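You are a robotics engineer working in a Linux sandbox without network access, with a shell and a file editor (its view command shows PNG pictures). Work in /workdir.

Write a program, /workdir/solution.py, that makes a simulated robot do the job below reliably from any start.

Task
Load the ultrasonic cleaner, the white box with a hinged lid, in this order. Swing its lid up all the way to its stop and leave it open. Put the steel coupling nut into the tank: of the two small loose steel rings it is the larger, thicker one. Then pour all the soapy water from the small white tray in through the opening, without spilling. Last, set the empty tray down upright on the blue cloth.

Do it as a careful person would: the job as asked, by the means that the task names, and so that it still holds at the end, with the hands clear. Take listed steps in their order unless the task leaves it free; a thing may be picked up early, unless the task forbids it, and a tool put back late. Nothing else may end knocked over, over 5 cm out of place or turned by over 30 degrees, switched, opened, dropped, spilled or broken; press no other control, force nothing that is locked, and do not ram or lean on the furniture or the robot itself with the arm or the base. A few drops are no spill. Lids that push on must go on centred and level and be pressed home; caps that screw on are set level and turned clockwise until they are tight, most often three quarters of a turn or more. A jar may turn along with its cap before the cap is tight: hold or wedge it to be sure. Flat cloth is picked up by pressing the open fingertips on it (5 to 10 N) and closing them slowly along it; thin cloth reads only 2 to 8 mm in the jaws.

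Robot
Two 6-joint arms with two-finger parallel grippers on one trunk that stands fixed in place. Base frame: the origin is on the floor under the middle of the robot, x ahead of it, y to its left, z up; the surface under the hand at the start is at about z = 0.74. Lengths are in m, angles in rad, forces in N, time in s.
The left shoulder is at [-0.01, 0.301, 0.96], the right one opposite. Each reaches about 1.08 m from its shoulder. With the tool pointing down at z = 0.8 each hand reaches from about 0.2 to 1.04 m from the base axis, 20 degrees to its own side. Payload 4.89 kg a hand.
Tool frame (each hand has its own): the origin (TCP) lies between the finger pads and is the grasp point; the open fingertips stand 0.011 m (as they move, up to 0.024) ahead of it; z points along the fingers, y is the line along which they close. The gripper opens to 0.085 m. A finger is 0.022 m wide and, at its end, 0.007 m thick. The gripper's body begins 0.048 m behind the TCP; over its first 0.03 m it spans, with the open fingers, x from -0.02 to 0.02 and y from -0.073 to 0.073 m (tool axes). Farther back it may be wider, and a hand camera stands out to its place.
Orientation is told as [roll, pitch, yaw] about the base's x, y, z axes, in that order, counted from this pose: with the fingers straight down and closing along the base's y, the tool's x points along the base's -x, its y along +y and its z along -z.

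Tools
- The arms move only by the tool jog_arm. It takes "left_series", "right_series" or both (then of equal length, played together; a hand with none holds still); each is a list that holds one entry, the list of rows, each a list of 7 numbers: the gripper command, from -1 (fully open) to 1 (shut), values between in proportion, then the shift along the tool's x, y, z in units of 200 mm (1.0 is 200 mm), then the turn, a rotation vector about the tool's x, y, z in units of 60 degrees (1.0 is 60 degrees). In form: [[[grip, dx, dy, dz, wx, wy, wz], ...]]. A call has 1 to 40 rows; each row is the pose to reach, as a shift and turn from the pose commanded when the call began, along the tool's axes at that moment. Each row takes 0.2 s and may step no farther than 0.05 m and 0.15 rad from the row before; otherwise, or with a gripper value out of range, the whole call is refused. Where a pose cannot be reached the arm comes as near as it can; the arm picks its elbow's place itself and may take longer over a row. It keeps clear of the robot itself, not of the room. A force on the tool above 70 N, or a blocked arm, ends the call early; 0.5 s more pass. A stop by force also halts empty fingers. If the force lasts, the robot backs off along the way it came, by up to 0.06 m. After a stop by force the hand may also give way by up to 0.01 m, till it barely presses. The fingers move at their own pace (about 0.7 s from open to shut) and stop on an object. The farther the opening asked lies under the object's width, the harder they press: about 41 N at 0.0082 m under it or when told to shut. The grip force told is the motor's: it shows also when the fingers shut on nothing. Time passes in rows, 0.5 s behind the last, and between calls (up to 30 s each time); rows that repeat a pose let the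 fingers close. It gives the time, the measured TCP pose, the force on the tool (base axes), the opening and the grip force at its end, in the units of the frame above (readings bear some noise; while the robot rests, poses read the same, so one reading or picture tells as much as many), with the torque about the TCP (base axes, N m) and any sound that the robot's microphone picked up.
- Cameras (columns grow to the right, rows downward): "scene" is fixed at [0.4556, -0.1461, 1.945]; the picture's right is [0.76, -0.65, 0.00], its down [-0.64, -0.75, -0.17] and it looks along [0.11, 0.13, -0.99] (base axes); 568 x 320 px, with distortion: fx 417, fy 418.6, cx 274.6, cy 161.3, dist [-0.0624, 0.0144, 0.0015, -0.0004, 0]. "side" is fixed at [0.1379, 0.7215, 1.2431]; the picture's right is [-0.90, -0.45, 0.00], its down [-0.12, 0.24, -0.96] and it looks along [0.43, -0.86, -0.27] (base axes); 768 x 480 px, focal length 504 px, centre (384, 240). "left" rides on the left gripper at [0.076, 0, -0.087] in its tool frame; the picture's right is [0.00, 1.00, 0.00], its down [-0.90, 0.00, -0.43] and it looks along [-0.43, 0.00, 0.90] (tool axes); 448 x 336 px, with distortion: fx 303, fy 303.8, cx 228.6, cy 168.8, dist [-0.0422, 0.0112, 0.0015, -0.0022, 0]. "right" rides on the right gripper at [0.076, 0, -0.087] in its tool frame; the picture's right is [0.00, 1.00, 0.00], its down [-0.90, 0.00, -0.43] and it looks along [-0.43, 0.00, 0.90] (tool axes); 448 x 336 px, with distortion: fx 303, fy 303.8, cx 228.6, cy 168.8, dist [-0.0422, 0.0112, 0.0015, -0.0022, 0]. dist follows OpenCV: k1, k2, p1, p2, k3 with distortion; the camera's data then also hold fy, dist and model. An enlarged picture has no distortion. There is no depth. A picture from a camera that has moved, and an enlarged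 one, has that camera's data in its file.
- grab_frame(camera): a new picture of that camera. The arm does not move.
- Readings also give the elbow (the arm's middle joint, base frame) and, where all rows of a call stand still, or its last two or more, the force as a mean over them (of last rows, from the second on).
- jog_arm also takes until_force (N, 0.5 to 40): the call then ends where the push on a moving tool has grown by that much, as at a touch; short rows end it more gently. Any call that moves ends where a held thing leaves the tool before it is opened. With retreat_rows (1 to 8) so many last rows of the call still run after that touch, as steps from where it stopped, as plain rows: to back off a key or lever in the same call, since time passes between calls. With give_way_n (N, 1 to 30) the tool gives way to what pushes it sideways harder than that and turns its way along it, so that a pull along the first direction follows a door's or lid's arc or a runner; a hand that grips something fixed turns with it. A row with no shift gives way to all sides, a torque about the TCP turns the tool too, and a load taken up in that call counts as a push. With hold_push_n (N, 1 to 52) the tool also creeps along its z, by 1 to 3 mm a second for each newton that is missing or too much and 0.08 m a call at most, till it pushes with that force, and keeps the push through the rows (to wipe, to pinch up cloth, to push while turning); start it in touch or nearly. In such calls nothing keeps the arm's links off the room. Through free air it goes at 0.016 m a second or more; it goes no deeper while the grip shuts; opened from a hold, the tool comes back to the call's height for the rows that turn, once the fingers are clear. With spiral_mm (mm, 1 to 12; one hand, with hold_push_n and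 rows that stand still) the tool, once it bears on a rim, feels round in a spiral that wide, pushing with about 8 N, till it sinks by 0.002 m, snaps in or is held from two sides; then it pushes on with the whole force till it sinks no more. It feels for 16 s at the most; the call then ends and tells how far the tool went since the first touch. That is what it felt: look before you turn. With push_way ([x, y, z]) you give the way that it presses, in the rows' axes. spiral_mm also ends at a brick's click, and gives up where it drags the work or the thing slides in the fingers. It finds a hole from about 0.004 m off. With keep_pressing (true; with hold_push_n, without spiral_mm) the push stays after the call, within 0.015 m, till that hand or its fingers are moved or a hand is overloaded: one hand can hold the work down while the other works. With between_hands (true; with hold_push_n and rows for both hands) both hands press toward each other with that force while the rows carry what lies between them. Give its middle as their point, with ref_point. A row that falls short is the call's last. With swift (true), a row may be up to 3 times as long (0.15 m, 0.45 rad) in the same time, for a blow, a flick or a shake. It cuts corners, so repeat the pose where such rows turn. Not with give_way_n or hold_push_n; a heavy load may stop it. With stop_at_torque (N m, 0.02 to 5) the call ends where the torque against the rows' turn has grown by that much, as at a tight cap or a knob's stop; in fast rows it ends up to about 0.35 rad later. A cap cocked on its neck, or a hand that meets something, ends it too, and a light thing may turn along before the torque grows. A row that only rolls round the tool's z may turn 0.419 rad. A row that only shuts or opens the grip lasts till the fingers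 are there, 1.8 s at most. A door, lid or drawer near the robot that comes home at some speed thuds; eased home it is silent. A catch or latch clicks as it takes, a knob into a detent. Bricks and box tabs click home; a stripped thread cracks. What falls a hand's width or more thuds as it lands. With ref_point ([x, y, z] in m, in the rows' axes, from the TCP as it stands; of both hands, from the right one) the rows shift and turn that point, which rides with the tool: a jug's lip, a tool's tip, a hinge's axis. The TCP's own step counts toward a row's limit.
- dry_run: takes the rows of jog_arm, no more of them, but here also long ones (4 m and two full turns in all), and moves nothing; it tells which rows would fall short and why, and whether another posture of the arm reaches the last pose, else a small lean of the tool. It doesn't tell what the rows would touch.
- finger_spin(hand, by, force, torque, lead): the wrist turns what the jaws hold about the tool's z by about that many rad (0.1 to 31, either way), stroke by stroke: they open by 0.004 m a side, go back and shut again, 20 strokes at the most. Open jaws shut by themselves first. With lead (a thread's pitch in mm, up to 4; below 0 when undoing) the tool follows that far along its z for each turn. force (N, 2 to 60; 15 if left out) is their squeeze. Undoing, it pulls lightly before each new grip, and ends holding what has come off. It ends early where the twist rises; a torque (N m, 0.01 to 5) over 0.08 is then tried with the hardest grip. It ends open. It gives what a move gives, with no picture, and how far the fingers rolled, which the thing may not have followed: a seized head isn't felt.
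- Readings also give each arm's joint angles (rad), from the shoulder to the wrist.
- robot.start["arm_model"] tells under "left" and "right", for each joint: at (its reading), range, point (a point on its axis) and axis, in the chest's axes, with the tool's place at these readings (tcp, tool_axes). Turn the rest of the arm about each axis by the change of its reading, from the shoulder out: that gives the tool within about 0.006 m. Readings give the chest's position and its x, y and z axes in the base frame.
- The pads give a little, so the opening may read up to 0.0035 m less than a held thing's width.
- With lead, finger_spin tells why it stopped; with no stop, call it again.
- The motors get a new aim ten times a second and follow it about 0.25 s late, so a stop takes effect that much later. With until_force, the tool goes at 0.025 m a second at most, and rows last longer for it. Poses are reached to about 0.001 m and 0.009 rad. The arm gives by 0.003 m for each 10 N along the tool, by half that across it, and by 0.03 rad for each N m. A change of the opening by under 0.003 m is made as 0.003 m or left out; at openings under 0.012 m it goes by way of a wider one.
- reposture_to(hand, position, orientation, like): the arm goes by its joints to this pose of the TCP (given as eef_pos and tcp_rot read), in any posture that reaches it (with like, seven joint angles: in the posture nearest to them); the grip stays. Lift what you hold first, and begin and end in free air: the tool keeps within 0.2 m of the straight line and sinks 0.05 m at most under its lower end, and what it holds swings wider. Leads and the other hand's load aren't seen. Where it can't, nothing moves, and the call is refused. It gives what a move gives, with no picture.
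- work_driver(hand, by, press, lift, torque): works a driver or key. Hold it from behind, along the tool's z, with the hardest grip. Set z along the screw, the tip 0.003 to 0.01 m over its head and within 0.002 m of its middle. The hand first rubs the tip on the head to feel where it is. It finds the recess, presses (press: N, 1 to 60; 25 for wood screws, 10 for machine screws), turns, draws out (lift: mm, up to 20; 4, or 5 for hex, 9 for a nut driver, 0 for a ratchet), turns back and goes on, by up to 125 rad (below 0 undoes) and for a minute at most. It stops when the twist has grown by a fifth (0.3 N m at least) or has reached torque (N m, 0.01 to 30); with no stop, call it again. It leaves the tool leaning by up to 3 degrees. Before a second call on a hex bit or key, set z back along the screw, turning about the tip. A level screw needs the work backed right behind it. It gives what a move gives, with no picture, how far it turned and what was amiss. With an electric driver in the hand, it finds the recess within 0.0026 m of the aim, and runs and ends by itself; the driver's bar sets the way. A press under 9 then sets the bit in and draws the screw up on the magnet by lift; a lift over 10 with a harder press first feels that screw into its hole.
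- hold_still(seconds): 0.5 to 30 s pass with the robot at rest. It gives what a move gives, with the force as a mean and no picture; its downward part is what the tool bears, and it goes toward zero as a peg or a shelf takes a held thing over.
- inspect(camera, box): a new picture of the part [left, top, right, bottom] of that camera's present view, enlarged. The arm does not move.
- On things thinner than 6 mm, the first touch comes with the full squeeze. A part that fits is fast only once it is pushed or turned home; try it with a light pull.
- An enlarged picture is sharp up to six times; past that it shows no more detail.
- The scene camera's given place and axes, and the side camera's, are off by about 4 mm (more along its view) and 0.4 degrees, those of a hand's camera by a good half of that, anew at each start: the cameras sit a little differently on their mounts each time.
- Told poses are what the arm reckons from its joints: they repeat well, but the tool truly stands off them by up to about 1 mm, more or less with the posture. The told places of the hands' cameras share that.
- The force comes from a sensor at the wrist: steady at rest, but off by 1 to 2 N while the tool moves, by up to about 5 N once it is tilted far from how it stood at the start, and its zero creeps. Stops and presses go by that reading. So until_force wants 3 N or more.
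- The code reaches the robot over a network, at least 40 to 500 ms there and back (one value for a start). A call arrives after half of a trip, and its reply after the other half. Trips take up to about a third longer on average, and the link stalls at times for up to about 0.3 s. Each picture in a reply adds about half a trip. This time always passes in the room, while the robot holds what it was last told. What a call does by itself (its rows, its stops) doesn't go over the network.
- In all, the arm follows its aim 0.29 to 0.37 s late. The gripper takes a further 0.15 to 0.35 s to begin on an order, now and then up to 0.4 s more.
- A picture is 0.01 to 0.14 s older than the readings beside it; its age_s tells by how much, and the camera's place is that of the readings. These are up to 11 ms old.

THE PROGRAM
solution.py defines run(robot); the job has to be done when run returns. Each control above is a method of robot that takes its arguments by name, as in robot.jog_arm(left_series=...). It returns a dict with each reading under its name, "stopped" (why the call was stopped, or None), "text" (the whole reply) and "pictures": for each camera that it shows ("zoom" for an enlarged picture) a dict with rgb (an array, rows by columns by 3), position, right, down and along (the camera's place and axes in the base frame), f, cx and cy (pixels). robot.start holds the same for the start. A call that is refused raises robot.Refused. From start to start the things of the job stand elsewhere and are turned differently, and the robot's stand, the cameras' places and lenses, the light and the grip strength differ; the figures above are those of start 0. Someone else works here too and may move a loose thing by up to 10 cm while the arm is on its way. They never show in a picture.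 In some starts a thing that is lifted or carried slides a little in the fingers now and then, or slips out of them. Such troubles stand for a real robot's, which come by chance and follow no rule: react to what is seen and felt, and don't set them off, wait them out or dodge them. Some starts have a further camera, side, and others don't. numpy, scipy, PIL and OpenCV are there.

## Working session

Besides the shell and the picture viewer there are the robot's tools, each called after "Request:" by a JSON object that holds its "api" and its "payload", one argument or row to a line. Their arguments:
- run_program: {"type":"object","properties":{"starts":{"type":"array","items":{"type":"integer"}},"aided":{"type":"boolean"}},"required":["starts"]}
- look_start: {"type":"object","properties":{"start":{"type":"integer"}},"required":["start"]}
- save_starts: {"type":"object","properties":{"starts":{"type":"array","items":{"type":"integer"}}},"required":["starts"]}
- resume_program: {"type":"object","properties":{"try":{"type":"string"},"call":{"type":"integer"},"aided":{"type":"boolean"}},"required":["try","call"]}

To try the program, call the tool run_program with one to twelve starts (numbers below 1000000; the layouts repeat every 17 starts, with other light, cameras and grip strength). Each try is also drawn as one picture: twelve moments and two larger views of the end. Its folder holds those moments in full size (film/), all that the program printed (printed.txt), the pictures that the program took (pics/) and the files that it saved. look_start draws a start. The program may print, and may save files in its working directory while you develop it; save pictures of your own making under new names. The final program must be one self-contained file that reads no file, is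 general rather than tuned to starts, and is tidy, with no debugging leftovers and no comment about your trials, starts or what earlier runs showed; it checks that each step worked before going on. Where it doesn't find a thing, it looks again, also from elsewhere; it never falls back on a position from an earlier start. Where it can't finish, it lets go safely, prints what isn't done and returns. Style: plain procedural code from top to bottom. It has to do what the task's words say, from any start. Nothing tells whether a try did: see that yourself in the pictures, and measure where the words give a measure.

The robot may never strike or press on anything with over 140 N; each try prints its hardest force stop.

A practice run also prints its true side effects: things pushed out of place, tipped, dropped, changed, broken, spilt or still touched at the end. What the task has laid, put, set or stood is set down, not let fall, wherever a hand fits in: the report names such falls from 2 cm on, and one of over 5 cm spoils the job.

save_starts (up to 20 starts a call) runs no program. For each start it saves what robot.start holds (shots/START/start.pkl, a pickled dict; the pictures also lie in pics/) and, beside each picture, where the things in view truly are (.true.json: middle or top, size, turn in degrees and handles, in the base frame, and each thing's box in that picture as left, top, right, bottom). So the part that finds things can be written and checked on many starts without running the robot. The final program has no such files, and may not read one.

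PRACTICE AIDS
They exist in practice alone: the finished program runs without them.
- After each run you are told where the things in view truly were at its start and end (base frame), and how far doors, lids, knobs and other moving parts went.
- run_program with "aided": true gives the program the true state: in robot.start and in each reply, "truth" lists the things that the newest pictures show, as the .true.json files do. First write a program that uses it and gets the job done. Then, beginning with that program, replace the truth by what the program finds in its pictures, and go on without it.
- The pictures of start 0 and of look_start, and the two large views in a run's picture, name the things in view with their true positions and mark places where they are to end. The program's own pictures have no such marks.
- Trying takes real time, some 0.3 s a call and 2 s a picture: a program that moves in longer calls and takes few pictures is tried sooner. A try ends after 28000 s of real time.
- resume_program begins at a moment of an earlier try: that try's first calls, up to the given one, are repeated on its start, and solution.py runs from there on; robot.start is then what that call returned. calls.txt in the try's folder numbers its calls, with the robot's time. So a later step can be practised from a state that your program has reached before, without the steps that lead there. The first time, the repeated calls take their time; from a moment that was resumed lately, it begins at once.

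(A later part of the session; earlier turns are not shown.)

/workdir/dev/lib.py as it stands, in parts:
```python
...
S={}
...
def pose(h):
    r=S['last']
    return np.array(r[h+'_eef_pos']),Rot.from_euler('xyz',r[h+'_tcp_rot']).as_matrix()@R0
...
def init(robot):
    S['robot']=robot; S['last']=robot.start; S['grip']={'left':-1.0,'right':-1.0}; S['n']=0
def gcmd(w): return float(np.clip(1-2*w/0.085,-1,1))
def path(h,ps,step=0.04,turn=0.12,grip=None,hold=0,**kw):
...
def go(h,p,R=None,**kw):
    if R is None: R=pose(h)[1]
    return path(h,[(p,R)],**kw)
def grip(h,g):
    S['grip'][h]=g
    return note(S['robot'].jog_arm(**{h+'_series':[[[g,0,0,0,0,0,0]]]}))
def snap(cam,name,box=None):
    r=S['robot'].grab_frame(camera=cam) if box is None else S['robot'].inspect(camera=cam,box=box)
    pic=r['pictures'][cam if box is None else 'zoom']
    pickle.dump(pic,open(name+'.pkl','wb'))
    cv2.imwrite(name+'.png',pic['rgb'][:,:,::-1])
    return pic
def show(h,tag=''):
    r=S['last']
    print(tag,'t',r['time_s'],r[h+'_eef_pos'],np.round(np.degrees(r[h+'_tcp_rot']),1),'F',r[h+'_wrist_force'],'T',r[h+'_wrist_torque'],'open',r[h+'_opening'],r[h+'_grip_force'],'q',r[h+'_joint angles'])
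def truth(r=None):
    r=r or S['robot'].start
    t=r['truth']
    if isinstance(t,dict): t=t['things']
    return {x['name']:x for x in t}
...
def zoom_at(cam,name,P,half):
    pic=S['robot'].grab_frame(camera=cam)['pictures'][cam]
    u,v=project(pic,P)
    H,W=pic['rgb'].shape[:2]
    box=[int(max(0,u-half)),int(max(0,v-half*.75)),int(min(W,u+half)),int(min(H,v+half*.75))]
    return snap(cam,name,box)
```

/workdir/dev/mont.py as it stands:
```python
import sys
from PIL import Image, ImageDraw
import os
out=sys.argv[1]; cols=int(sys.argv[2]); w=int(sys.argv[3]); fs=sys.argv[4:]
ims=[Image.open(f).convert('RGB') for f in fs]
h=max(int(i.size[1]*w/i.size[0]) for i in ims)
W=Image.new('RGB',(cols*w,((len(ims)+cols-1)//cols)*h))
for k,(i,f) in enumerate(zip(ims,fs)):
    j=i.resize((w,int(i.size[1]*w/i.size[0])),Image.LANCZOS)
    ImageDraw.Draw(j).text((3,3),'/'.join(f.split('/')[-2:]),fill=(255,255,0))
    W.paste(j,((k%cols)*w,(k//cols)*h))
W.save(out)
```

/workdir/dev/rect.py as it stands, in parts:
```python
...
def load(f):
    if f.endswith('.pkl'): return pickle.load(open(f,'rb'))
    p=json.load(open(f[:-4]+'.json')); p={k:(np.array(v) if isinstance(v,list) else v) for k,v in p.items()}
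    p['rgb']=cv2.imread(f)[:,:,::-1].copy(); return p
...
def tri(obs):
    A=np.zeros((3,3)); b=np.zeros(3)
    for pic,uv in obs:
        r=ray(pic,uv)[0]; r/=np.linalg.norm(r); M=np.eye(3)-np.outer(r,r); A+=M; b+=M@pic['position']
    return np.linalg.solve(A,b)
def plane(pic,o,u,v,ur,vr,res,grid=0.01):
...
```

View /tmp/m0.png

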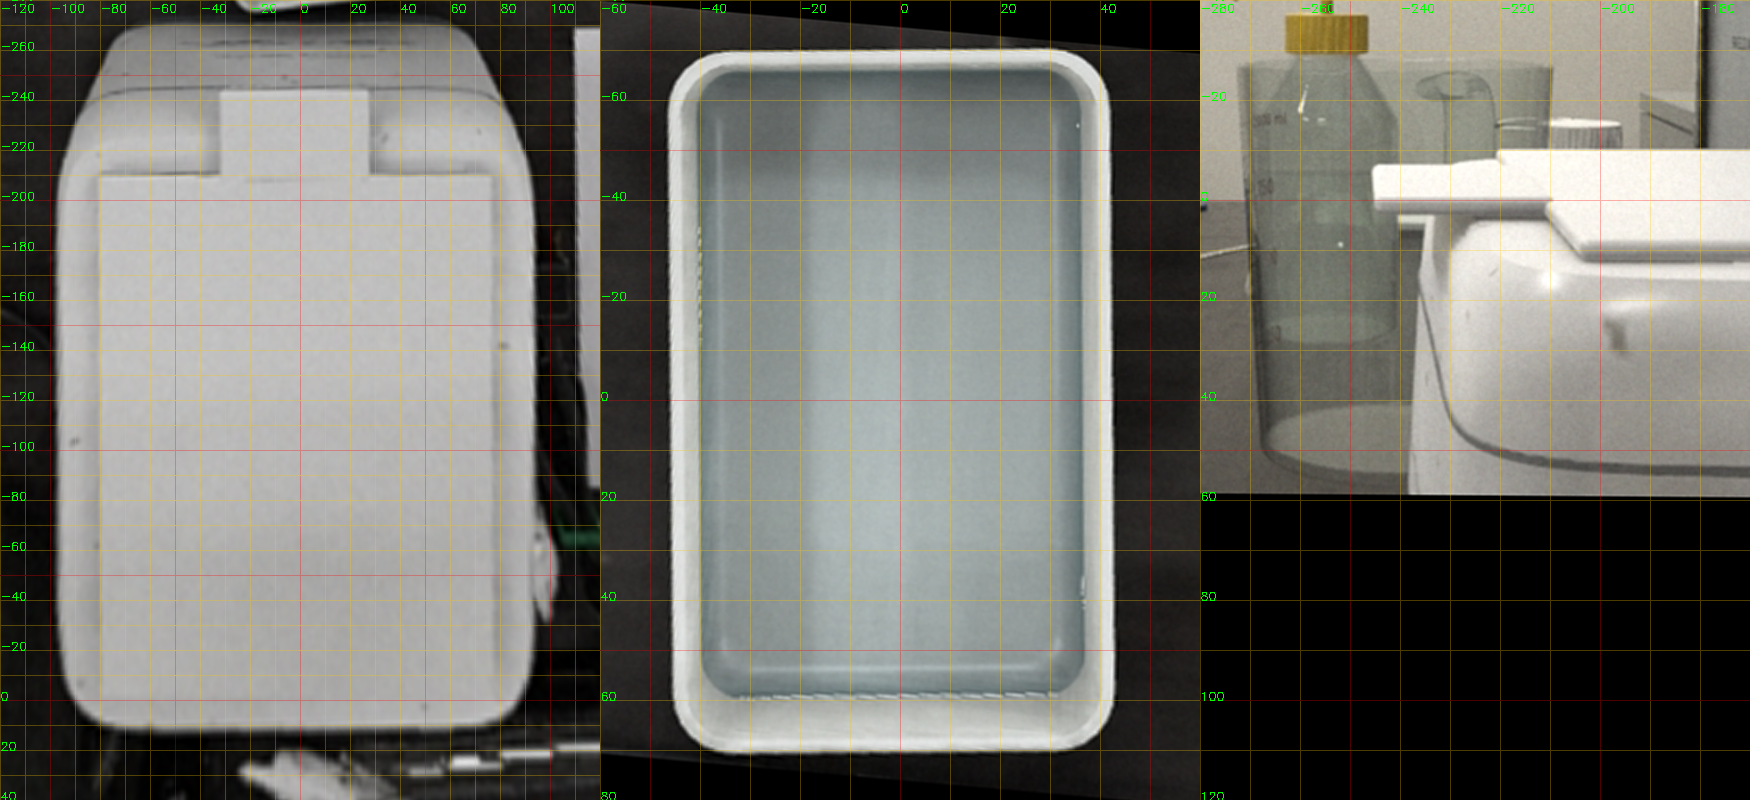

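```bash
cd /workdir; cat > dev/kin.py <<'E'
import numpy as np, pickle
from scipy.spatial.transform import Rotation as Rot
from scipy.optimize import least_squares
st=pickle.load(open('/workdir/shots/0/start.pkl','rb')); M=st['arm_model']; C=np.array(st['chest position'])
R0=np.diag([-1.0,1.0,-1.0])
def ori(roll=0,pitch=0,yaw=0): return Rot.from_euler('xyz',[roll,pitch,yaw],degrees=True).as_matrix()@R0
def fk(h,q):
    m=M[h]; R=np.eye(3); t=np.zeros(3); pts=[]; axs=[]
    for i in range(7):
        p=np.array(m['point'][i]); a=np.array(m['axis'][i],float)
        pts.append(R@p+t+C); axs.append(R@a)
        if not a.any(): continue
        Ri=Rot.from_rotvec(a/np.linalg.norm(a)*(q[i]-m['at'][i])).as_matrix()
        t=t+R@(p-Ri@p); R=R@Ri
    return R@np.array(m['tcp'])+t+C, R@np.array(m['tool_axes']).T, np.array(pts), np.array(axs)
def ik(h,p,R,q0=None):
    q=np.array(M[h]['at'] if q0 is None else q0,float)
    lo,hi=np.array(M[h]['range']).T
    for it in range(200):
        P,Q,pts,axs=fk(h,q)
        e=np.r_[p-P,Rot.from_matrix(R@Q.T).as_rotvec()*0.3]
        if np.linalg.norm(e)<1e-5: break
        J=np.vstack([np.cross(axs,P-pts).T,axs.T*0.3])
        dq=J.T@np.linalg.solve(J@J.T+1e-4*np.eye(6),e)
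        dq*=min(1,0.2/np.abs(dq).max())
        q=np.clip(q+dq,lo,hi)
    return q,np.linalg.norm(e),pts
def rep(h,p,R,q0=None,tag=''):
    q,e,pts=ik(h,np.array(p,float),R,q0)
    print(tag,h,np.round(p,3),'err %.4f'%e,'q',np.round(q,2),'elbow',np.round(pts[3],2),'w1',np.round(pts[4],2),'w2',np.round(pts[5],2))
    return q
E
cat > /tmp/t.py <<'E'
import sys; sys.path.insert(0,'dev')
from kin import *
print(fk('right',[0.309, 0.295, 0.0, 2.484, 3.632, 1.805, 0.201])[:2])
for nut in ([0.948,-0.008,0.748],[0.848,0.092,0.748],[1.0,-0.02,0.748]):
  for t in (10,20,30,40):
    for yaw in (0,-25):
        rep('left',nut,ori(0,-t,yaw),tag=f'{t} {yaw}')
for tank in ([0.80,-0.23,0.78],[0.82,-0.244,0.95]):
  for t in (10,20,30,40):
    for yaw in (-25,-40):
        rep('left',tank,ori(0,-t,yaw),tag=f'{t} {yaw}')
E
python3 /tmp/t.py
```

```text
(array([ 0.51819119, -0.19192792,  0.92079435]), array([[-6.39757004e-01, -1.62963978e-03,  7.68575574e-01],
       [-3.62338671e-04,  9.99998306e-01,  1.81864102e-03],
       [-7.68577241e-01,  8.85018928e-04, -6.39756500e-01]]))
10 0 left [ 0.948 -0.008  0.748] err 0.1985 q [0.33 1.68 0.   0.03 1.57 1.62 0.32] elbow [0.46 0.28 0.91] w1 [0.83 0.15 0.86] w2 [0.78 0.03 0.86]
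10 -25 left [ 0.948 -0.008  0.748] err 0.1799 q [ 0.31  1.66  0.    0.03  1.61  1.55 -0.13] elbow [0.46 0.29 0.92] w1 [0.83 0.17 0.87] w2 [0.79 0.05 0.87]
20 0 left [ 0.948 -0.008  0.748] err 0.0000 q [0.34 1.45 0.   0.3  2.08 1.69 0.32] elbow [0.46 0.27 1.01] w1 [0.82 0.14 0.94] w2 [0.78 0.02 0.94]
20 -25 left [ 0.948 -0.008  0.748] err 0.0000 q [ 0.3   1.39  0.    0.42  2.16  1.52 -0.13] elbow [0.46 0.29 1.03] w1 [0.82 0.18 0.94] w2 [0.78 0.05 0.94]
30 0 left [ 0.948 -0.008  0.748] err 0.0000 q [0.36 1.35 0.   0.59 2.44 1.75 0.31] elbow [0.45 0.27 1.05] w1 [0.79 0.14 0.91] w2 [0.74 0.02 0.91]
30 -25 left [ 0.948 -0.008  0.748] err 0.0000 q [ 0.3   1.31  0.    0.69  2.52  1.5  -0.12] elbow [0.45 0.29 1.07] w1 [0.79 0.19 0.91] w2 [0.76 0.07 0.91]
40 0 left [ 0.948 -0.008  0.748] err 0.0000 q [0.37 1.34 0.   0.72 2.73 1.81 0.29] elbow [0.44 0.26 1.06] w1 [0.76 0.14 0.87] w2 [0.72 0.02 0.87]
40 -25 left [ 0.948 -0.008  0.748] err 0.0000 q [ 0.29  1.3   0.    0.83  2.82  1.48 -0.11] elbow [0.45 0.3  1.08] w1 [0.77 0.2  0.87] w2 [0.73 0.08 0.87]
10 0 left [0.848 0.092 0.748] err 0.0000 q [0.25 1.05 0.   1.06 2.28 1.61 0.25] elbow [0.42 0.32 1.17] w1 [0.74 0.24 0.97] w2 [0.71 0.12 0.97]
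10 -25 left [0.848 0.092 0.748] err 0.0000 q [ 0.23  1.04  0.    1.07  2.29  1.53 -0.21] elbow [0.42 0.33 1.17] w1 [0.74 0.26 0.97] w2 [0.71 0.13 0.97]
20 0 left [0.848 0.092 0.748] err 0.0000 q [0.26 1.02 0.   1.21 2.57 1.66 0.25] elbow [0.41 0.32 1.18] w1 [0.71 0.24 0.94] w2 [0.67 0.12 0.94]
20 -25 left [0.848 0.092 0.748] err 0.0000 q [ 0.22  1.01  0.    1.24  2.59  1.5  -0.21] elbow [0.41 0.34 1.19] w1 [0.71 0.27 0.94] w2 [0.68 0.15 0.94]
30 0 left [0.848 0.092 0.748] err 0.0000 q [0.28 1.02 0.   1.32 2.85 1.71 0.24] elbow [0.41 0.31 1.18] w1 [0.68 0.24 0.91] w2 [0.64 0.12 0.91]
30 -25 left [0.848 0.092 0.748] err 0.0000 q [ 0.2   1.    0.    1.36  2.88  1.46 -0.2 ] elbow [0.41 0.34 1.19] w1 [0.68 0.29 0.91] w2 [0.65 0.16 0.91]
40 0 left [0.848 0.092 0.748] err 0.0000 q [0.29 1.05 0.   1.39 3.12 1.76 0.22] elbow [0.41 0.31 1.17] w1 [0.65 0.24 0.87] w2 [0.62 0.11 0.87]
40 -25 left [0.848 0.092 0.748] err 0.0000 q [ 0.19  1.03  0.    1.44  3.16  1.41 -0.19] elbow [0.42 0.34 1.18] w1 [0.66 0.3  0.87] w2 [0.63 0.17 0.87]
10 0 left [ 1.    -0.02   0.748] err 0.4314 q [0.32 1.8  0.   0.03 1.29 1.62 0.31] elbow [0.45 0.28 0.86] w1 [0.81 0.17 0.76] w2 [0.77 0.04 0.76]
10 -25 left [ 1.    -0.02   0.748] err 0.4138 q [ 0.3   1.8   0.    0.03  1.33  1.54 -0.13] elbow [0.45 0.29 0.86] w1 [0.82 0.18 0.76] w2 [0.78 0.06 0.76]
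20 0 left [ 1.    -0.02   0.748] err 0.2899 q [0.33 1.76 0.   0.03 1.69 1.68 0.31] elbow [0.45 0.28 0.88] w1 [0.81 0.15 0.79] w2 [0.77 0.03 0.79]
20 -25 left [ 1.    -0.02   0.748] err 0.2407 q [ 0.3   1.75  0.    0.03  1.74  1.52 -0.13] elbow [0.46 0.29 0.89] w1 [0.83 0.18 0.82] w2 [0.79 0.06 0.82]
30 0 left [ 1.    -0.02   0.748] err 0.1013 q [0.35 1.74 0.   0.03 2.01 1.74 0.3 ] elbow [0.45 0.27 0.91] w1 [0.82 0.14 0.86] w2 [0.78 0.02 0.86]
30 -25 left [ 1.    -0.02   0.748] err 0.0556 q [ 0.29  1.68  0.    0.03  2.11  1.5  -0.13] elbow [0.46 0.29 0.92] w1 [0.84 0.18 0.88] w2 [0.8  0.06 0.88]
40 0 left [ 1.    -0.02   0.748] err 0.0000 q [0.36 1.62 0.   0.12 2.4  1.8  0.28] elbow [0.45 0.26 0.94] w1 [0.82 0.13 0.87] w2 [0.77 0.01 0.87]
40 -25 left [ 1.    -0.02   0.748] err 0.0000 q [ 0.29  1.49  0.    0.4   2.59  1.47 -0.12] elbow [0.46 0.29 0.99] w1 [0.82 0.19 0.87] w2 [0.79 0.07 0.87]
10 -25 left [ 0.8  -0.23  0.78] err 0.1853 q [0.59 1.63 0.   0.03 1.56 1.6  0.15] elbow [0.41 0.18 0.93] w1 [ 0.73 -0.04  0.89] w2 [ 0.66 -0.14  0.89]
10 -40 left [ 0.8  -0.23  0.78] err 0.1749 q [ 0.58  1.63  0.    0.03  1.57  1.55 -0.12] elbow [0.41 0.18 0.94] w1 [ 0.74 -0.03  0.9 ] w2 [ 0.67 -0.14  0.9 ]
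20 -25 left [ 0.8  -0.23  0.78] err 0.0000 q [0.6  1.37 0.   0.38 2.1  1.63 0.15] elbow [0.4  0.18 1.05] w1 [ 0.72 -0.04  0.97] w2 [ 0.65 -0.14  0.97]
20 -40 left [ 0.8  -0.23  0.78] err 0.0000 q [ 0.57  1.35  0.    0.43  2.12  1.53 -0.12] elbow [0.4  0.19 1.05] w1 [ 0.73 -0.02  0.97] w2 [ 0.66 -0.13  0.97]
30 -25 left [ 0.8  -0.23  0.78] err 0.0000 q [0.61 1.28 0.   0.66 2.46 1.65 0.15] elbow [0.39 0.18 1.08] w1 [ 0.69 -0.02  0.94] w2 [ 0.62 -0.13  0.94]
30 -40 left [ 0.8  -0.23  0.78] err 0.0000 q [ 0.57  1.26  0.    0.7   2.48  1.51 -0.11] elbow [0.4  0.2  1.09] w1 [0.7  0.   0.94] w2 [ 0.63 -0.11  0.94]
40 -25 left [ 0.8  -0.23  0.78] err 0.0000 q [0.61 1.26 0.   0.81 2.76 1.68 0.14] elbow [0.39 0.18 1.09] w1 [ 0.67 -0.02  0.9 ] w2 [ 0.6  -0.12  0.9 ]
40 -40 left [ 0.8  -0.23  0.78] err 0.0000 q [ 0.56  1.24  0.    0.85  2.79  1.48 -0.1 ] elbow [0.4 0.2 1.1] w1 [0.68 0.02 0.9 ] w2 [ 0.62 -0.09  0.9 ]
10 -25 left [ 0.82  -0.244  0.95 ] err 0.4668 q [0.59 1.61 0.   0.03 0.94 1.59 0.15] elbow [0.41 0.18 0.94] w1 [ 0.73 -0.04  0.92] w2 [ 0.66 -0.14  0.92]
10 -40 left [ 0.82  -0.244  0.95 ] err 0.4516 q [ 0.58  1.6   0.    0.03  0.97  1.55 -0.12] elbow [0.41 0.18 0.95] w1 [ 0.74 -0.03  0.92] w2 [ 0.67 -0.14  0.92]
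20 -25 left [ 0.82  -0.244  0.95 ] err 0.2321 q [0.6  1.49 0.   0.03 1.51 1.62 0.15] elbow [0.41 0.18 0.99] w1 [ 0.73 -0.04  1.01] w2 [ 0.66 -0.15  1.01]
20 -40 left [ 0.82  -0.244  0.95 ] err 0.2141 q [ 0.57  1.48  0.    0.03  1.53  1.53 -0.12] elbow [0.41 0.18 1.  ] w1 [ 0.74 -0.03  1.02] w2 [ 0.67 -0.13  1.02]
30 -25 left [ 0.82  -0.244  0.95 ] err 0.0000 q [0.61 1.27 0.   0.25 2.03 1.65 0.15] elbow [0.39 0.18 1.09] w1 [ 0.71 -0.04  1.11] w2 [ 0.64 -0.14  1.11]
30 -40 left [ 0.82  -0.244  0.95 ] err 0.0000 q [ 0.57  1.22  0.    0.34  2.08  1.51 -0.11] elbow [0.39 0.2  1.11] w1 [ 0.72 -0.01  1.11] w2 [ 0.65 -0.12  1.11]
40 -25 left [ 0.82  -0.244  0.95 ] err 0.0000 q [0.61 1.14 0.   0.59 2.43 1.68 0.14] elbow [0.37 0.19 1.14] w1 [ 0.69 -0.03  1.07] w2 [ 0.62 -0.13  1.07]
40 -40 left [ 0.82  -0.244  0.95 ] err 0.0000 q [ 0.56  1.12  0.    0.65  2.46  1.48 -0.1 ] elbow [0.38 0.21 1.15] w1 [0.7  0.   1.07] w2 [ 0.64 -0.1   1.07]
```

```bash
cd /workdir; cat > dev/e2.py <<'E'
def lidnow(tag=''):
    r=S['robot'].grab_frame(camera='side')
    T=truth(r)
    print(tag,'lid',T.get('ultrasonic cleaner lid',{}).get('now'),T.get('ultrasonic cleaner',{}).get('centre'), 'F',S['last']['right_wrist_force'])
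def run(robot):
    init(robot)
    T=truth()
    piv=np.array(T['ultrasonic cleaner lid']['pivot'])
    yaw=-1.6; a=np.radians(yaw); u=np.array([np.cos(a),np.sin(a),0]); Z=np.array([0,0,1.])
    R=ori(0,-60,yaw)
    def tcp(phi,r,below=0.002):
        f=np.radians(phi)
        c=piv+r*(-np.cos(f)*u+np.sin(f)*Z)-below*(np.sin(f)*u+np.cos(f)*Z)
        return c-R@np.array([-0.011,0,0.024])
    go('right',tcp(0,0.33,-0.1),R,grip=1.0); show('right')
    go('right',tcp(0,0.26,0.012),R,step=0.025); show('right')
    snap('right','a0')
    go('right',tcp(0,0.237,0.012),R,step=0.01); show('right')
    zoom_at('side','s1',tcp(0,0.237),64)
    snap('right','a1')
    path('right',[(tcp(3,0.236,0.006),R),(tcp(8,0.232),R),(tcp(15,0.228),R)],step=0.01); show('right'); lidnow()
    zoom_at('side','s2',tcp(15,0.237),64)
    path('right',[(tcp(f,0.225),R) for f in range(20,46,5)],step=0.03); show('right'); lidnow('45')
    path('right',[(tcp(f,0.225),R) for f in (40,)],step=0.03); show('right'); lidnow('back 40')
    path('right',[(tcp(f,0.222),R) for f in range(45,81,5)],step=0.03); show('right'); lidnow('80')
    path('right',[(tcp(f,0.222),R) for f in (75,)],step=0.03); show('right'); lidnow('back 75')
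    snap('side','s3')
    for f in (85,88,91,94,97,99):
        go('right',tcp(f,0.222),R,step=0.008); show('right'); lidnow(str(f))
    snap('side','s4')
    go('right',tcp(90,0.222)-0.15*u,R); lidnow('away')
    go('right',[piv[0]-0.14,piv[1],1.08],ori(0,0,0)); show('right')
    snap('right','a2'); snap('side','s5'); snap('scene','s6')
    go('right',[piv[0]-0.25,piv[1],1.05],ori(0,-10,0)); show('right')
    snap('right','a3')
    go('right',[piv[0]-0.15,piv[1],0.96],ori(0,-10,0)); show('right')
    snap('right','a4')
    r=go('right',[piv[0]-0.25,piv[1]-0.05,1.15],ori(0,-50,0)); show('right')
    snap('right','a5')
    r=go('right',[piv[0]-0.25,piv[1]+0.12,1.15],ori(0,-50,0)); show('right')
    snap('right','a6')
E
cat dev/lib.py dev/e2.py > solution.py
```

```text
(no output)
```

Request:
{"api": "run_program", "payload": {
  "starts": [0],
  "aided": true
}}

```text
start 0: the program ran to its end; ended at 36 s after 47 calls; force stops 0; side effects: none; picture: runs/003_start0/film.png
truly, at the start (base frame, m): ultrasonic cleaner lid middle [0.762, -0.196, 0.867], turned to -0.0 degrees (shut 0.0, open 100.0); coupling nut middle [0.898, 0.042, 0.748], turned -90.0 degrees; ultrasonic cleaner middle [0.771, -0.194, 0.802], turned -92.0 degrees; soapy water tray middle [0.554, -0.184, 0.761], turned 5.0 degrees; wiping cloth middle [0.417, 0.098, 0.741], its own corners [[0.295, 0.224, 0.741], [0.29, -0.015, 0.741], [0.531, -0.022, 0.741], [0.536, 0.217, 0.741]], 100% lying open
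truly, at the end (base frame, m): ultrasonic cleaner lid middle [0.893, -0.199, 0.981], turned to 99.1 degrees (shut 0.0, open 100.0); coupling nut middle [0.898, 0.042, 0.748], turned -90.0 degrees; ultrasonic cleaner middle [0.771, -0.194, 0.802], turned -92.0 degrees; soapy water tray middle [0.554, -0.184, 0.761], turned 5.0 degrees; wiping cloth middle [0.417, 0.098, 0.741], its own corners [[0.295, 0.224, 0.741], [0.29, -0.015, 0.741], [0.531, -0.022, 0.741], [0.536, 0.217, 0.741]], 100% lying open; ultrasonic cleaner start key middle [0.754, -0.093, 0.815], slid to -0.0 (shut 0.0, open 0.002); lower rod holder bolt middle [0.987, -0.201, 1.075], turned to 0.0 degrees (shut 0.0, open 360.0); lower rod holder middle [0.987, -0.238, 1.078], slid to 0.0 (shut 0.0, open 0.17); spare lead plug middle [0.784, -0.058, 0.748], turned -90.0 degrees; lab thermometer middle [0.565, 0.1, 0.745], turned -88.0 degrees
truly, parts that move: ultrasonic cleaner lid turns from 0 (shut) to 100 (open) degrees: -0 at the start, -0 to 99.1 on the way, 99.1 at the end; ultrasonic cleaner start key slides from 0 (shut) to 2 (open) mm: -0 at the start, -0 to -0 on the way, -0 at the end; spare valve knob turns from 0 (shut) to 180 (open) degrees: -0 at the start, -0 to -0 on the way, -0 at the end; lower rod holder bolt turns from 0 (shut) to 360 (open) degrees: 0 at the start, 0 to 0 on the way, 0 at the end; lower rod holder slides from 0 (shut) to 170 (open) mm: 0 at the start, 0 to 0 on the way, 0 at the end; dewar bail turns from -152 (shut) to 152 (open) degrees: 150.3 at the start, 150.3 to 150.3 on the way, 150.3 at the end
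  0.2 -60.   -1.6] F [0.0, -0.6, 0.5] T [0.01, 0.08, 0.0] open 0.0 30.4 q [0.169, 0.468, 0.0, 1.688, 3.194, 1.738, 0.099]
80 lid 79.7 [0.771, -0.194, 0.802] F [0.0, -0.6, 0.5]
 t 15.6 [0.7907, -0.1964, 1.0842] [ -0.5 -60.5  -1.6] F [0.7, -0.7, 0.8] T [0.03, 0.19, 0.01] open 0.0 30.0 q [0.182, 0.445, 0.0, 1.742, 3.232, 1.759, 0.105]
back 75 lid 79.7 [0.771, -0.194, 0.802] F [0.7, -0.7, 0.8]
 t 17.6 [0.8276, -0.1972, 1.0907] [  0.  -60.   -1.6] F [-0.2, -0.7, 0.5] T [0.02, 0.1, 0.02] open 0.0 30.6 q [0.164, 0.503, 0.0, 1.625, 3.166, 1.735, 0.096]
85 lid 84.8 [0.771, -0.194, 0.802] F [-0.2, -0.7, 0.5]
 t 18.9 [0.8407, -0.1981, 1.0934] [  0.1 -60.   -1.6] F [0.1, -1.0, 0.3] T [0.04, 0.06, 0.07] open 0.0 30.7 q [0.159, 0.524, 0.0, 1.583, 3.147, 1.731, 0.094]
88 lid 88.1 [0.771, -0.194, 0.802] F [0.1, -1.0, 0.3]
 t 20.1 [0.8519, -0.1984, 1.0921] [  0.1 -60.   -1.6] F [0.2, -0.7, 0.4] T [0.0, 0.1, 0.0] open 0.0 30.2 q [0.155, 0.546, 0.0, 1.55, 3.136, 1.728, 0.093]
91 lid 91.0 [0.771, -0.194, 0.802] F [0.2, -0.7, 0.4]
 t 21.4 [0.8629, -0.1986, 1.0918] [  0.1 -60.   -1.6] F [0.3, -0.8, 0.2] T [0.02, 0.06, 0.01] open 0.0 30.1 q [0.152, 0.567, 0.0, 1.515, 3.122, 1.726, 0.091]
94 lid 93.9 [0.771, -0.194, 0.802] F [0.3, -0.8, 0.2]
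 t 22.6 [0.8748, -0.1992, 1.0905] [  0.1 -60.   -1.6] F [0.1, -1.0, 0.5] T [0.04, 0.1, 0.05] open 0.0 29.2 q [0.148, 0.592, 0.0, 1.477, 3.11, 1.723, 0.089]
97 lid 96.9 [0.771, -0.194, 0.802] F [0.1, -1.0, 0.5]
 t 23.7 [0.8831, -0.1993, 1.0911] [ -0.5 -59.8  -1.5] F [0.2, -0.5, 0.3] T [0.0, 0.1, -0.01] open 0.0 30.1 q [0.15, 0.609, 0.0, 1.445, 3.089, 1.731, 0.089]
99 lid 99.0 [0.771, -0.194, 0.802] F [0.2, -0.5, 0.3]
away lid 99.1 [0.771, -0.194, 0.802] F [0.4, -1.0, 0.1]
 t 28.3 [0.7357, -0.1985, 1.0802] [ 0.  -0.1  0.3] F [0.0, 0.0, 0.2] T [-0.01, 0.0, -0.01] open 0.0 29.9 q [0.127, 0.506, 0.0, 1.089, 1.597, 1.571, 0.122]
 t 30.0 [0.626, -0.1991, 1.0508] [  0.  -10.3  -0.2] F [-0.5, -0.6, -0.1] T [0.09, -0.05, 0.0] open 0.0 29.9 q [0.162, 0.18, 0.0, 1.667, 2.023, 1.6, 0.164]
 t 31.8 [0.7257, -0.1996, 0.9593] [-0.1 -9.8  0.2] F [-0.4, -0.4, 0.6] T [0.04, -0.03, -0.01] open 0.0 30.1 q [0.136, 0.468, 0.0, 1.518, 2.155, 1.595, 0.131]
 t 33.9 [0.6257, -0.2484, 1.1503] [  0.  -49.8   0.2] F [0.2, 0.0, 0.7] T [-0.02, 0.11, -0.07] open 0.0 30.0 q [0.096, -0.07, 0.0, 2.044, 2.841, 1.642, 0.059]
 t 35.7 [0.6271, -0.0781, 1.1497] [ -0.2 -50.3  -0.5] F [-0.1, -0.7, 0.9] T [0.04, 0.11, 0.0] open 0.0 29.8 q [0.469, 0.152, 0.0, 1.808, 2.779, 1.936, 0.319]
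```

```bash
cd /workdir/runs/003_start0; tail -n +1 printed.txt | head -14 | cut -c1-220; python3 ../../dev/mont.py /tmp/m1.png 3 600 s1.png s2.png s4.png a1.png a2.png a3.png a4.png a5.png a6.png
```

```text
 t 2.8 [0.5201, -0.189, 0.971] [  0.1 -60.   -1.7] F [0.2, -0.5, 0.9] T [0.03, 0.14, 0.01] open 0.0 29.4 q [0.356, 0.271, 0.0, 2.477, 3.761, 1.899, 0.201]
 t 4.7 [0.5899, -0.1916, 0.8581] [  0.1 -60.   -1.6] F [0.0, -0.8, 0.4] T [0.03, 0.07, 0.04] open 0.0 29.9 q [0.286, 0.709, 0.0, 2.32, 4.053, 1.84, 0.161]
 t 6.1 [0.6127, -0.1911, 0.8585] [  0.1 -60.   -1.6] F [0.0, -0.6, 0.1] T [0.01, 0.04, 0.01] open 0.0 29.6 q [0.271, 0.716, 0.0, 2.265, 4.011, 1.827, 0.152]
 t 8.8 [0.6288, -0.192, 0.9278] [  0.2 -60.   -1.6] F [-0.6, -0.5, -0.2] T [0.01, 0.04, 0.0] open 0.0 29.9 q [0.258, 0.524, 0.0, 2.244, 3.8, 1.815, 0.147]
 lid 16.1 [0.771, -0.194, 0.802] F [-0.6, -0.5, -0.2]
 t 11.1 [0.6895, -0.1938, 1.0284] [ -0.6 -59.7  -1.5] F [0.1, -0.9, -0.5] T [0.05, 0.05, 0.05] open 0.0 30.9 q [0.225, 0.36, 0.0, 2.054, 3.44, 1.798, 0.129]
45 lid 45.0 [0.771, -0.194, 0.802] F [0.1, -0.9, -0.5]
 t 12.1 [0.6764, -0.1935, 1.0137] [  0.2 -60.1  -1.6] F [0.2, -0.6, 0.9] T [0.02, 0.19, 0.01] open 0.0 31.2 q [0.227, 0.372, 0.0, 2.101, 3.508, 1.789, 0.129]
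back 40 lid 40.1 [0.771, -0.194, 0.802] F [0.2, -0.6, 0.9]
 t 14.6 [0.8085, -0.1975, 1.0887] [  0.2 -60.   -1.6] F [0.0, -0.6, 0.5] T [0.01, 0.08, 0.0] open 0.0 30.4 q [0.169, 0.468, 0.0, 1.688, 3.194, 1.738, 0.099]
80 lid 79.7 [0.771, -0.194, 0.802] F [0.0, -0.6, 0.5]
 t 15.6 [0.7907, -0.1964, 1.0842] [ -0.5 -60.5  -1.6] F [0.7, -0.7, 0.8] T [0.03, 0.19, 0.01] open 0.0 30.0 q [0.182, 0.445, 0.0, 1.742, 3.232, 1.759, 0.105]
back 75 lid 79.7 [0.771, -0.194, 0.802] F [0.7, -0.7, 0.8]
 t 17.6 [0.8276, -0.1972, 1.0907] [  0.  -60.   -1.6] F [-0.2, -0.7, 0.5] T [0.02, 0.1, 0.02] open 0.0 30.6 q [0.164, 0.503, 0.0, 1.625, 3.166, 1.735, 0.096]
```

View /tmp/m1.png

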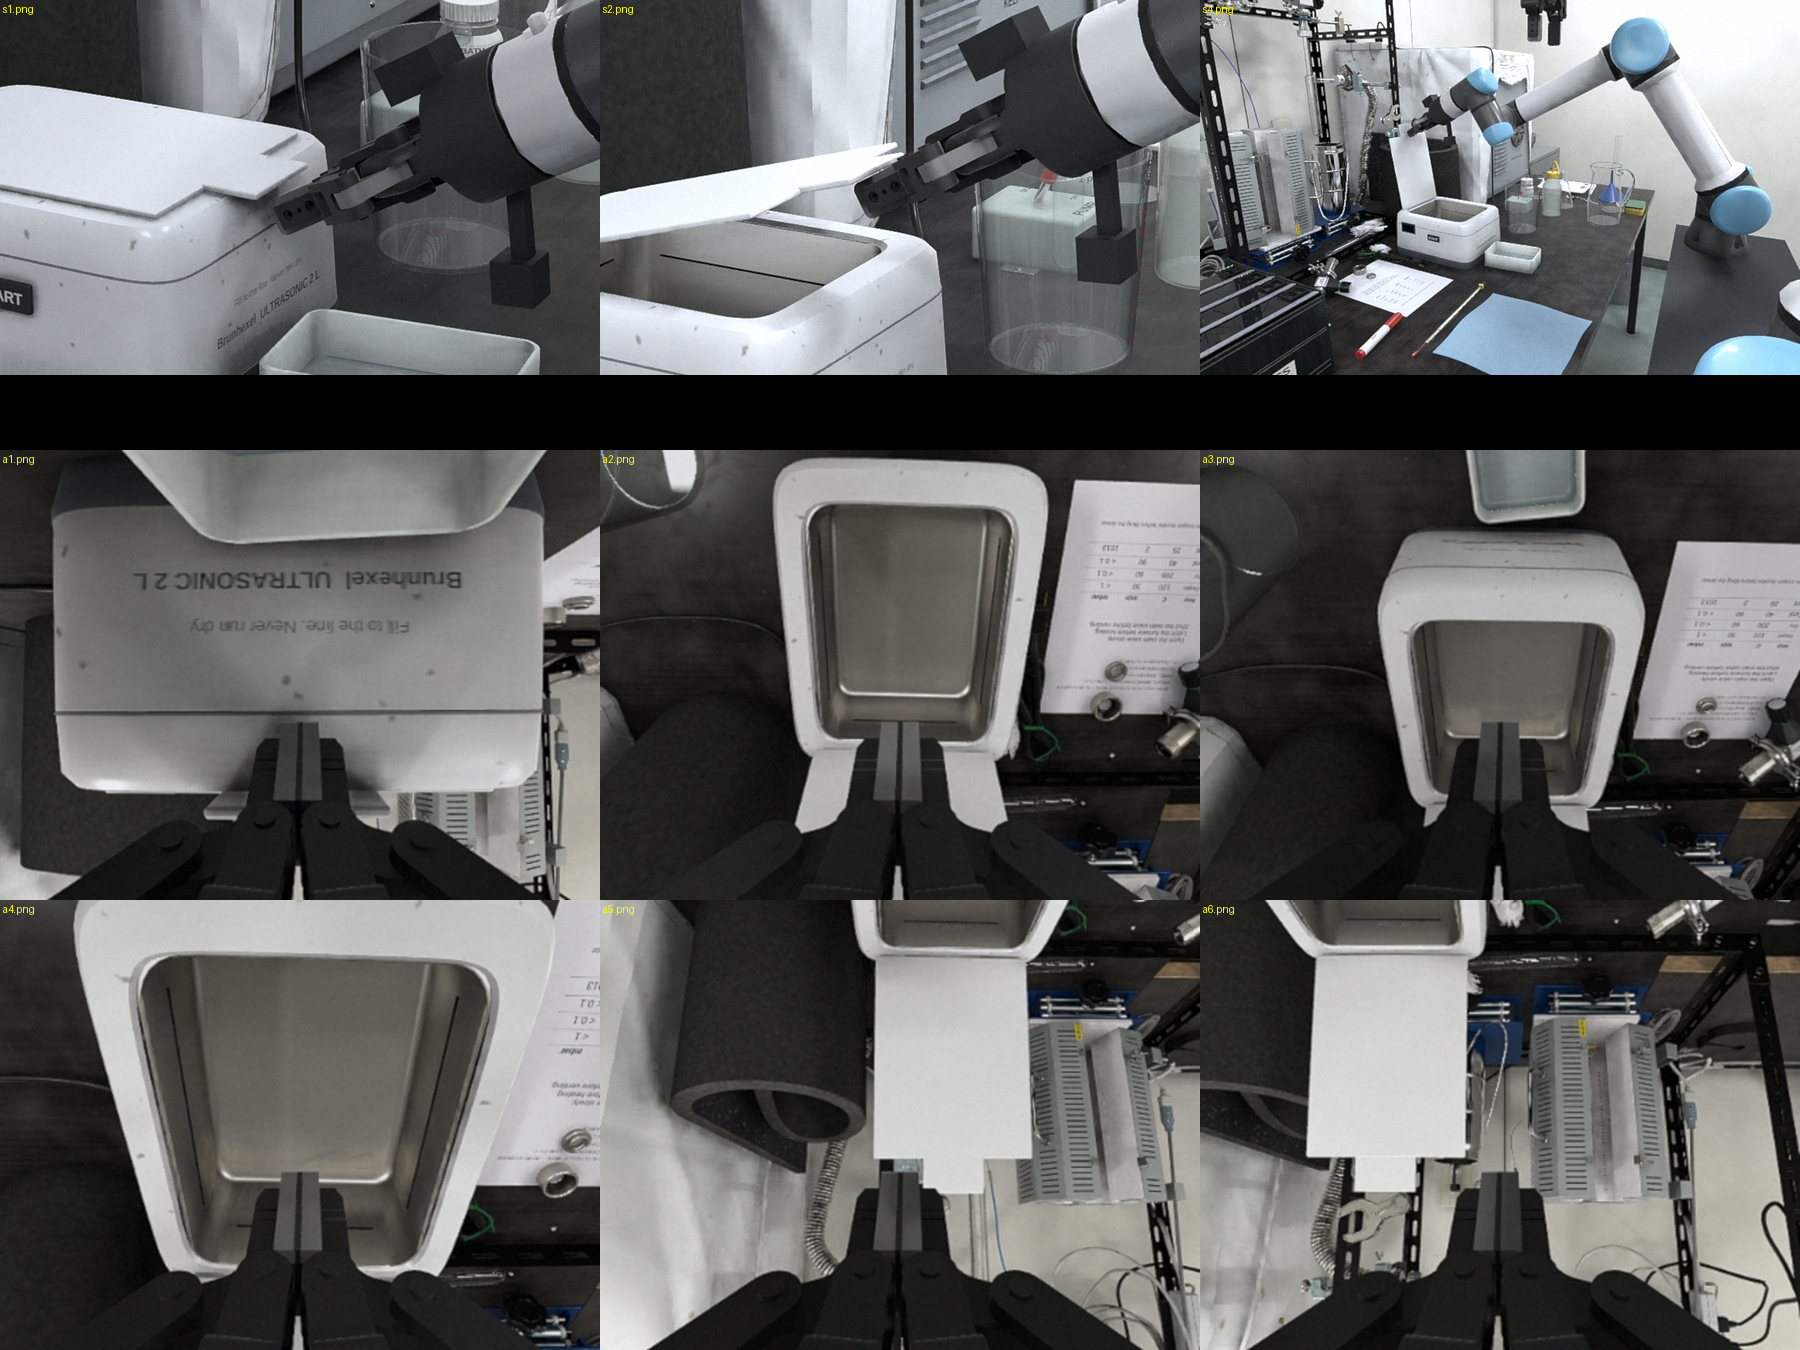

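```bash
cd /workdir; cat > /tmp/t.py <<'E'
import sys; sys.path.insert(0,'dev')
from rect import *
d='runs/003_start0/'
a=np.radians(-1.6); u=[np.cos(a),np.sin(a),0]; v=[-np.sin(a),np.cos(a),0]
p2=load(d+'a2.pkl');p3=load(d+'a3.pkl');p4=load(d+'a4.pkl')
A=plane(p2,[0.876,-0.199,0.865],v,u,(-0.12,0.12),(-0.28,0.04),0.0004)
B=plane(p3,[0.876,-0.199,0.865],v,u,(-0.12,0.12),(-0.28,0.04),0.0004)
C=plane(p2,[0.876,-0.199,0.775],v,u,(-0.12,0.12),(-0.28,0.04),0.0004)
cv2.imwrite('/tmp/m0.png',np.hstack([A[:800],B[:800],C[:800]]))
k=448/600
for o in ([(p2,((848-600)*k,(692-450)*k)),(p3,((1452-1200)*k,(735-450)*k)),(p4,(228*k,(1176-900)*k))],[(p2,((965-600)*k,(696-450)*k)),(p3,((1556-1200)*k,(738-450)*k)),(p4,(413*k,(1179-900)*k))]):
    print(tri(o))
E
python3 /tmp/t.py
```

```text
[ 0.86075962 -0.26200938  0.7856496 ]
[ 0.83981286 -0.13737823  0.81718445]
```

View /tmp/m0.png

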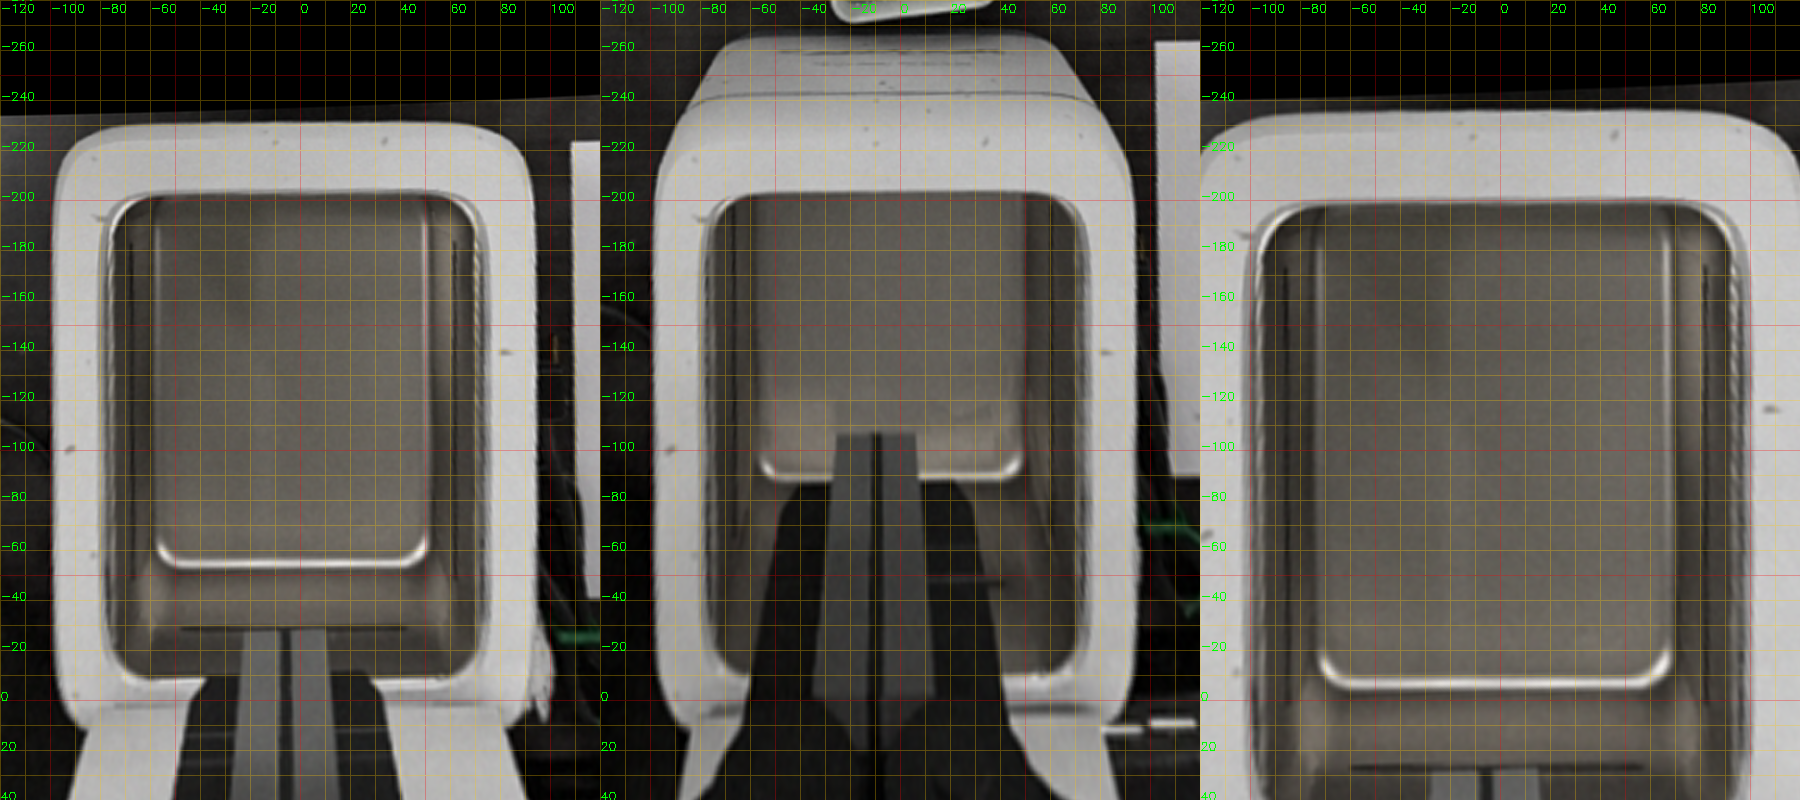

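```bash
cd /workdir; cat > dev/e3.py <<'E'
def run(robot):
    init(robot)
    go('right',[0.55,-0.25,1.05],ori(0,0,0),grip=gcmd(0.045)); 
    go('left',[0.55,0.0,1.12],ori(0,-60,-90),grip=-1)
    P={}
    snap('left','g1'); P['g1']=pose('right'); snap('side','s1')
    go('right',[0.55,-0.25,1.05],ori(0,0,90)); 
    snap('left','g2'); P['g2']=pose('right'); zoom_at('side','s2',[0.55,-0.25,1.12],90)
    grip('right',1.0)
    snap('left','g3'); P['g3']=pose('right')
    go('right',[0.55,-0.25,1.05],ori(0,0,-90),grip=gcmd(0.03))
    snap('left','g4'); P['g4']=pose('right')
    pickle.dump(P,open('poses.pkl','wb'))
E
sed -i 's/ori(0,-60,-90),grip=-1/ori(0,-65,-90),grip=-1/' dev/e3.py
cat dev/lib.py dev/e3.py > solution.py
```

```text
(no output)
```

Request:
{"api": "run_program", "payload": {
  "starts": [0],
  "aided": true
}}

```text
start 0: the program ran to its end; ended at 18 s after 12 calls; force stops 0; side effects: cleaner lid was not taken as far as it goes; picture: runs/004_start0/film.png
truly, at the start (base frame, m): ultrasonic cleaner lid middle [0.762, -0.196, 0.867], turned to -0.0 degrees (shut 0.0, open 100.0); coupling nut middle [0.898, 0.042, 0.748], turned -90.0 degrees; ultrasonic cleaner middle [0.771, -0.194, 0.802], turned -92.0 degrees; soapy water tray middle [0.554, -0.184, 0.761], turned 5.0 degrees; wiping cloth middle [0.417, 0.098, 0.741], its own corners [[0.295, 0.224, 0.741], [0.29, -0.015, 0.741], [0.531, -0.022, 0.741], [0.536, 0.217, 0.741]], 100% lying open
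truly, at the end (base frame, m): ultrasonic cleaner lid middle [0.762, -0.196, 0.867], turned to -0.0 degrees (shut 0.0, open 100.0); coupling nut middle [0.898, 0.042, 0.748], turned -90.0 degrees; ultrasonic cleaner middle [0.771, -0.194, 0.802], turned -92.0 degrees; soapy water tray middle [0.554, -0.184, 0.761], turned 5.0 degrees; wiping cloth middle [0.417, 0.098, 0.741], its own corners [[0.295, 0.224, 0.741], [0.29, -0.015, 0.741], [0.531, -0.022, 0.741], [0.536, 0.217, 0.741]], 100% lying open; measuring jug middle [0.64, -0.45, 0.812], turned -70.0 degrees; ultrasonic cleaner start key middle [0.754, -0.093, 0.815], slid to -0.0 (shut 0.0, open 0.002); lab thermometer middle [0.565, 0.1, 0.745], turned -88.0 degrees; spare lead plug middle [0.784, -0.058, 0.748], turned -90.0 degrees; lower rod holder middle [0.987, -0.238, 1.078], slid to 0.0 (shut 0.0, open 0.17); lower rod holder bolt middle [0.987, -0.201, 1.075], turned to 0.0 degrees (shut 0.0, open 360.0); marker pen middle [0.655, 0.225, 0.749], turned -82.0 degrees; method sheet middle [0.784, 0.054, 0.74], its own corners [[0.657, 0.147, 0.74], [0.655, -0.035, 0.74], [0.912, -0.039, 0.74], [0.914, 0.143, 0.74]], 100% lying open
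truly, parts that move: ultrasonic cleaner lid turns from 0 (shut) to 100 (open) degrees: -0 at the start, -0 to -0 on the way, -0 at the end; ultrasonic cleaner start key slides from 0 (shut) to 2 (open) mm: -0 at the start, -0 to -0 on the way, -0 at the end; lower rod holder slides from 0 (shut) to 170 (open) mm: 0 at the start, 0 to 0 on the way, 0 at the end; lower rod holder bolt turns from 0 (shut) to 360 (open) degrees: 0 at the start, 0 to 0 on the way, 0 at the end
```

```bash
cd /workdir; cat > /tmp/t.py <<'E'
import sys,glob; sys.path.insert(0,'dev')
from rect import *
d=sorted(glob.glob('runs/*'))[-1]+'/'
P=pickle.load(open(d+'poses.pkl','rb'))
out=[]
for k,ax in (('g1',0),('g2',1),('g3',1),('g4',1)):
    p,R=P[k]
    out.append(plane(load(d+k+'.pkl'),p,R[:,ax],R[:,2],(-0.12,0.12),(-0.25,0.05),0.0005)[:600,:480])
cv2.imwrite('/tmp/m0.png',np.hstack(out))
E
python3 /tmp/t.py
```

```text
(no output)
```

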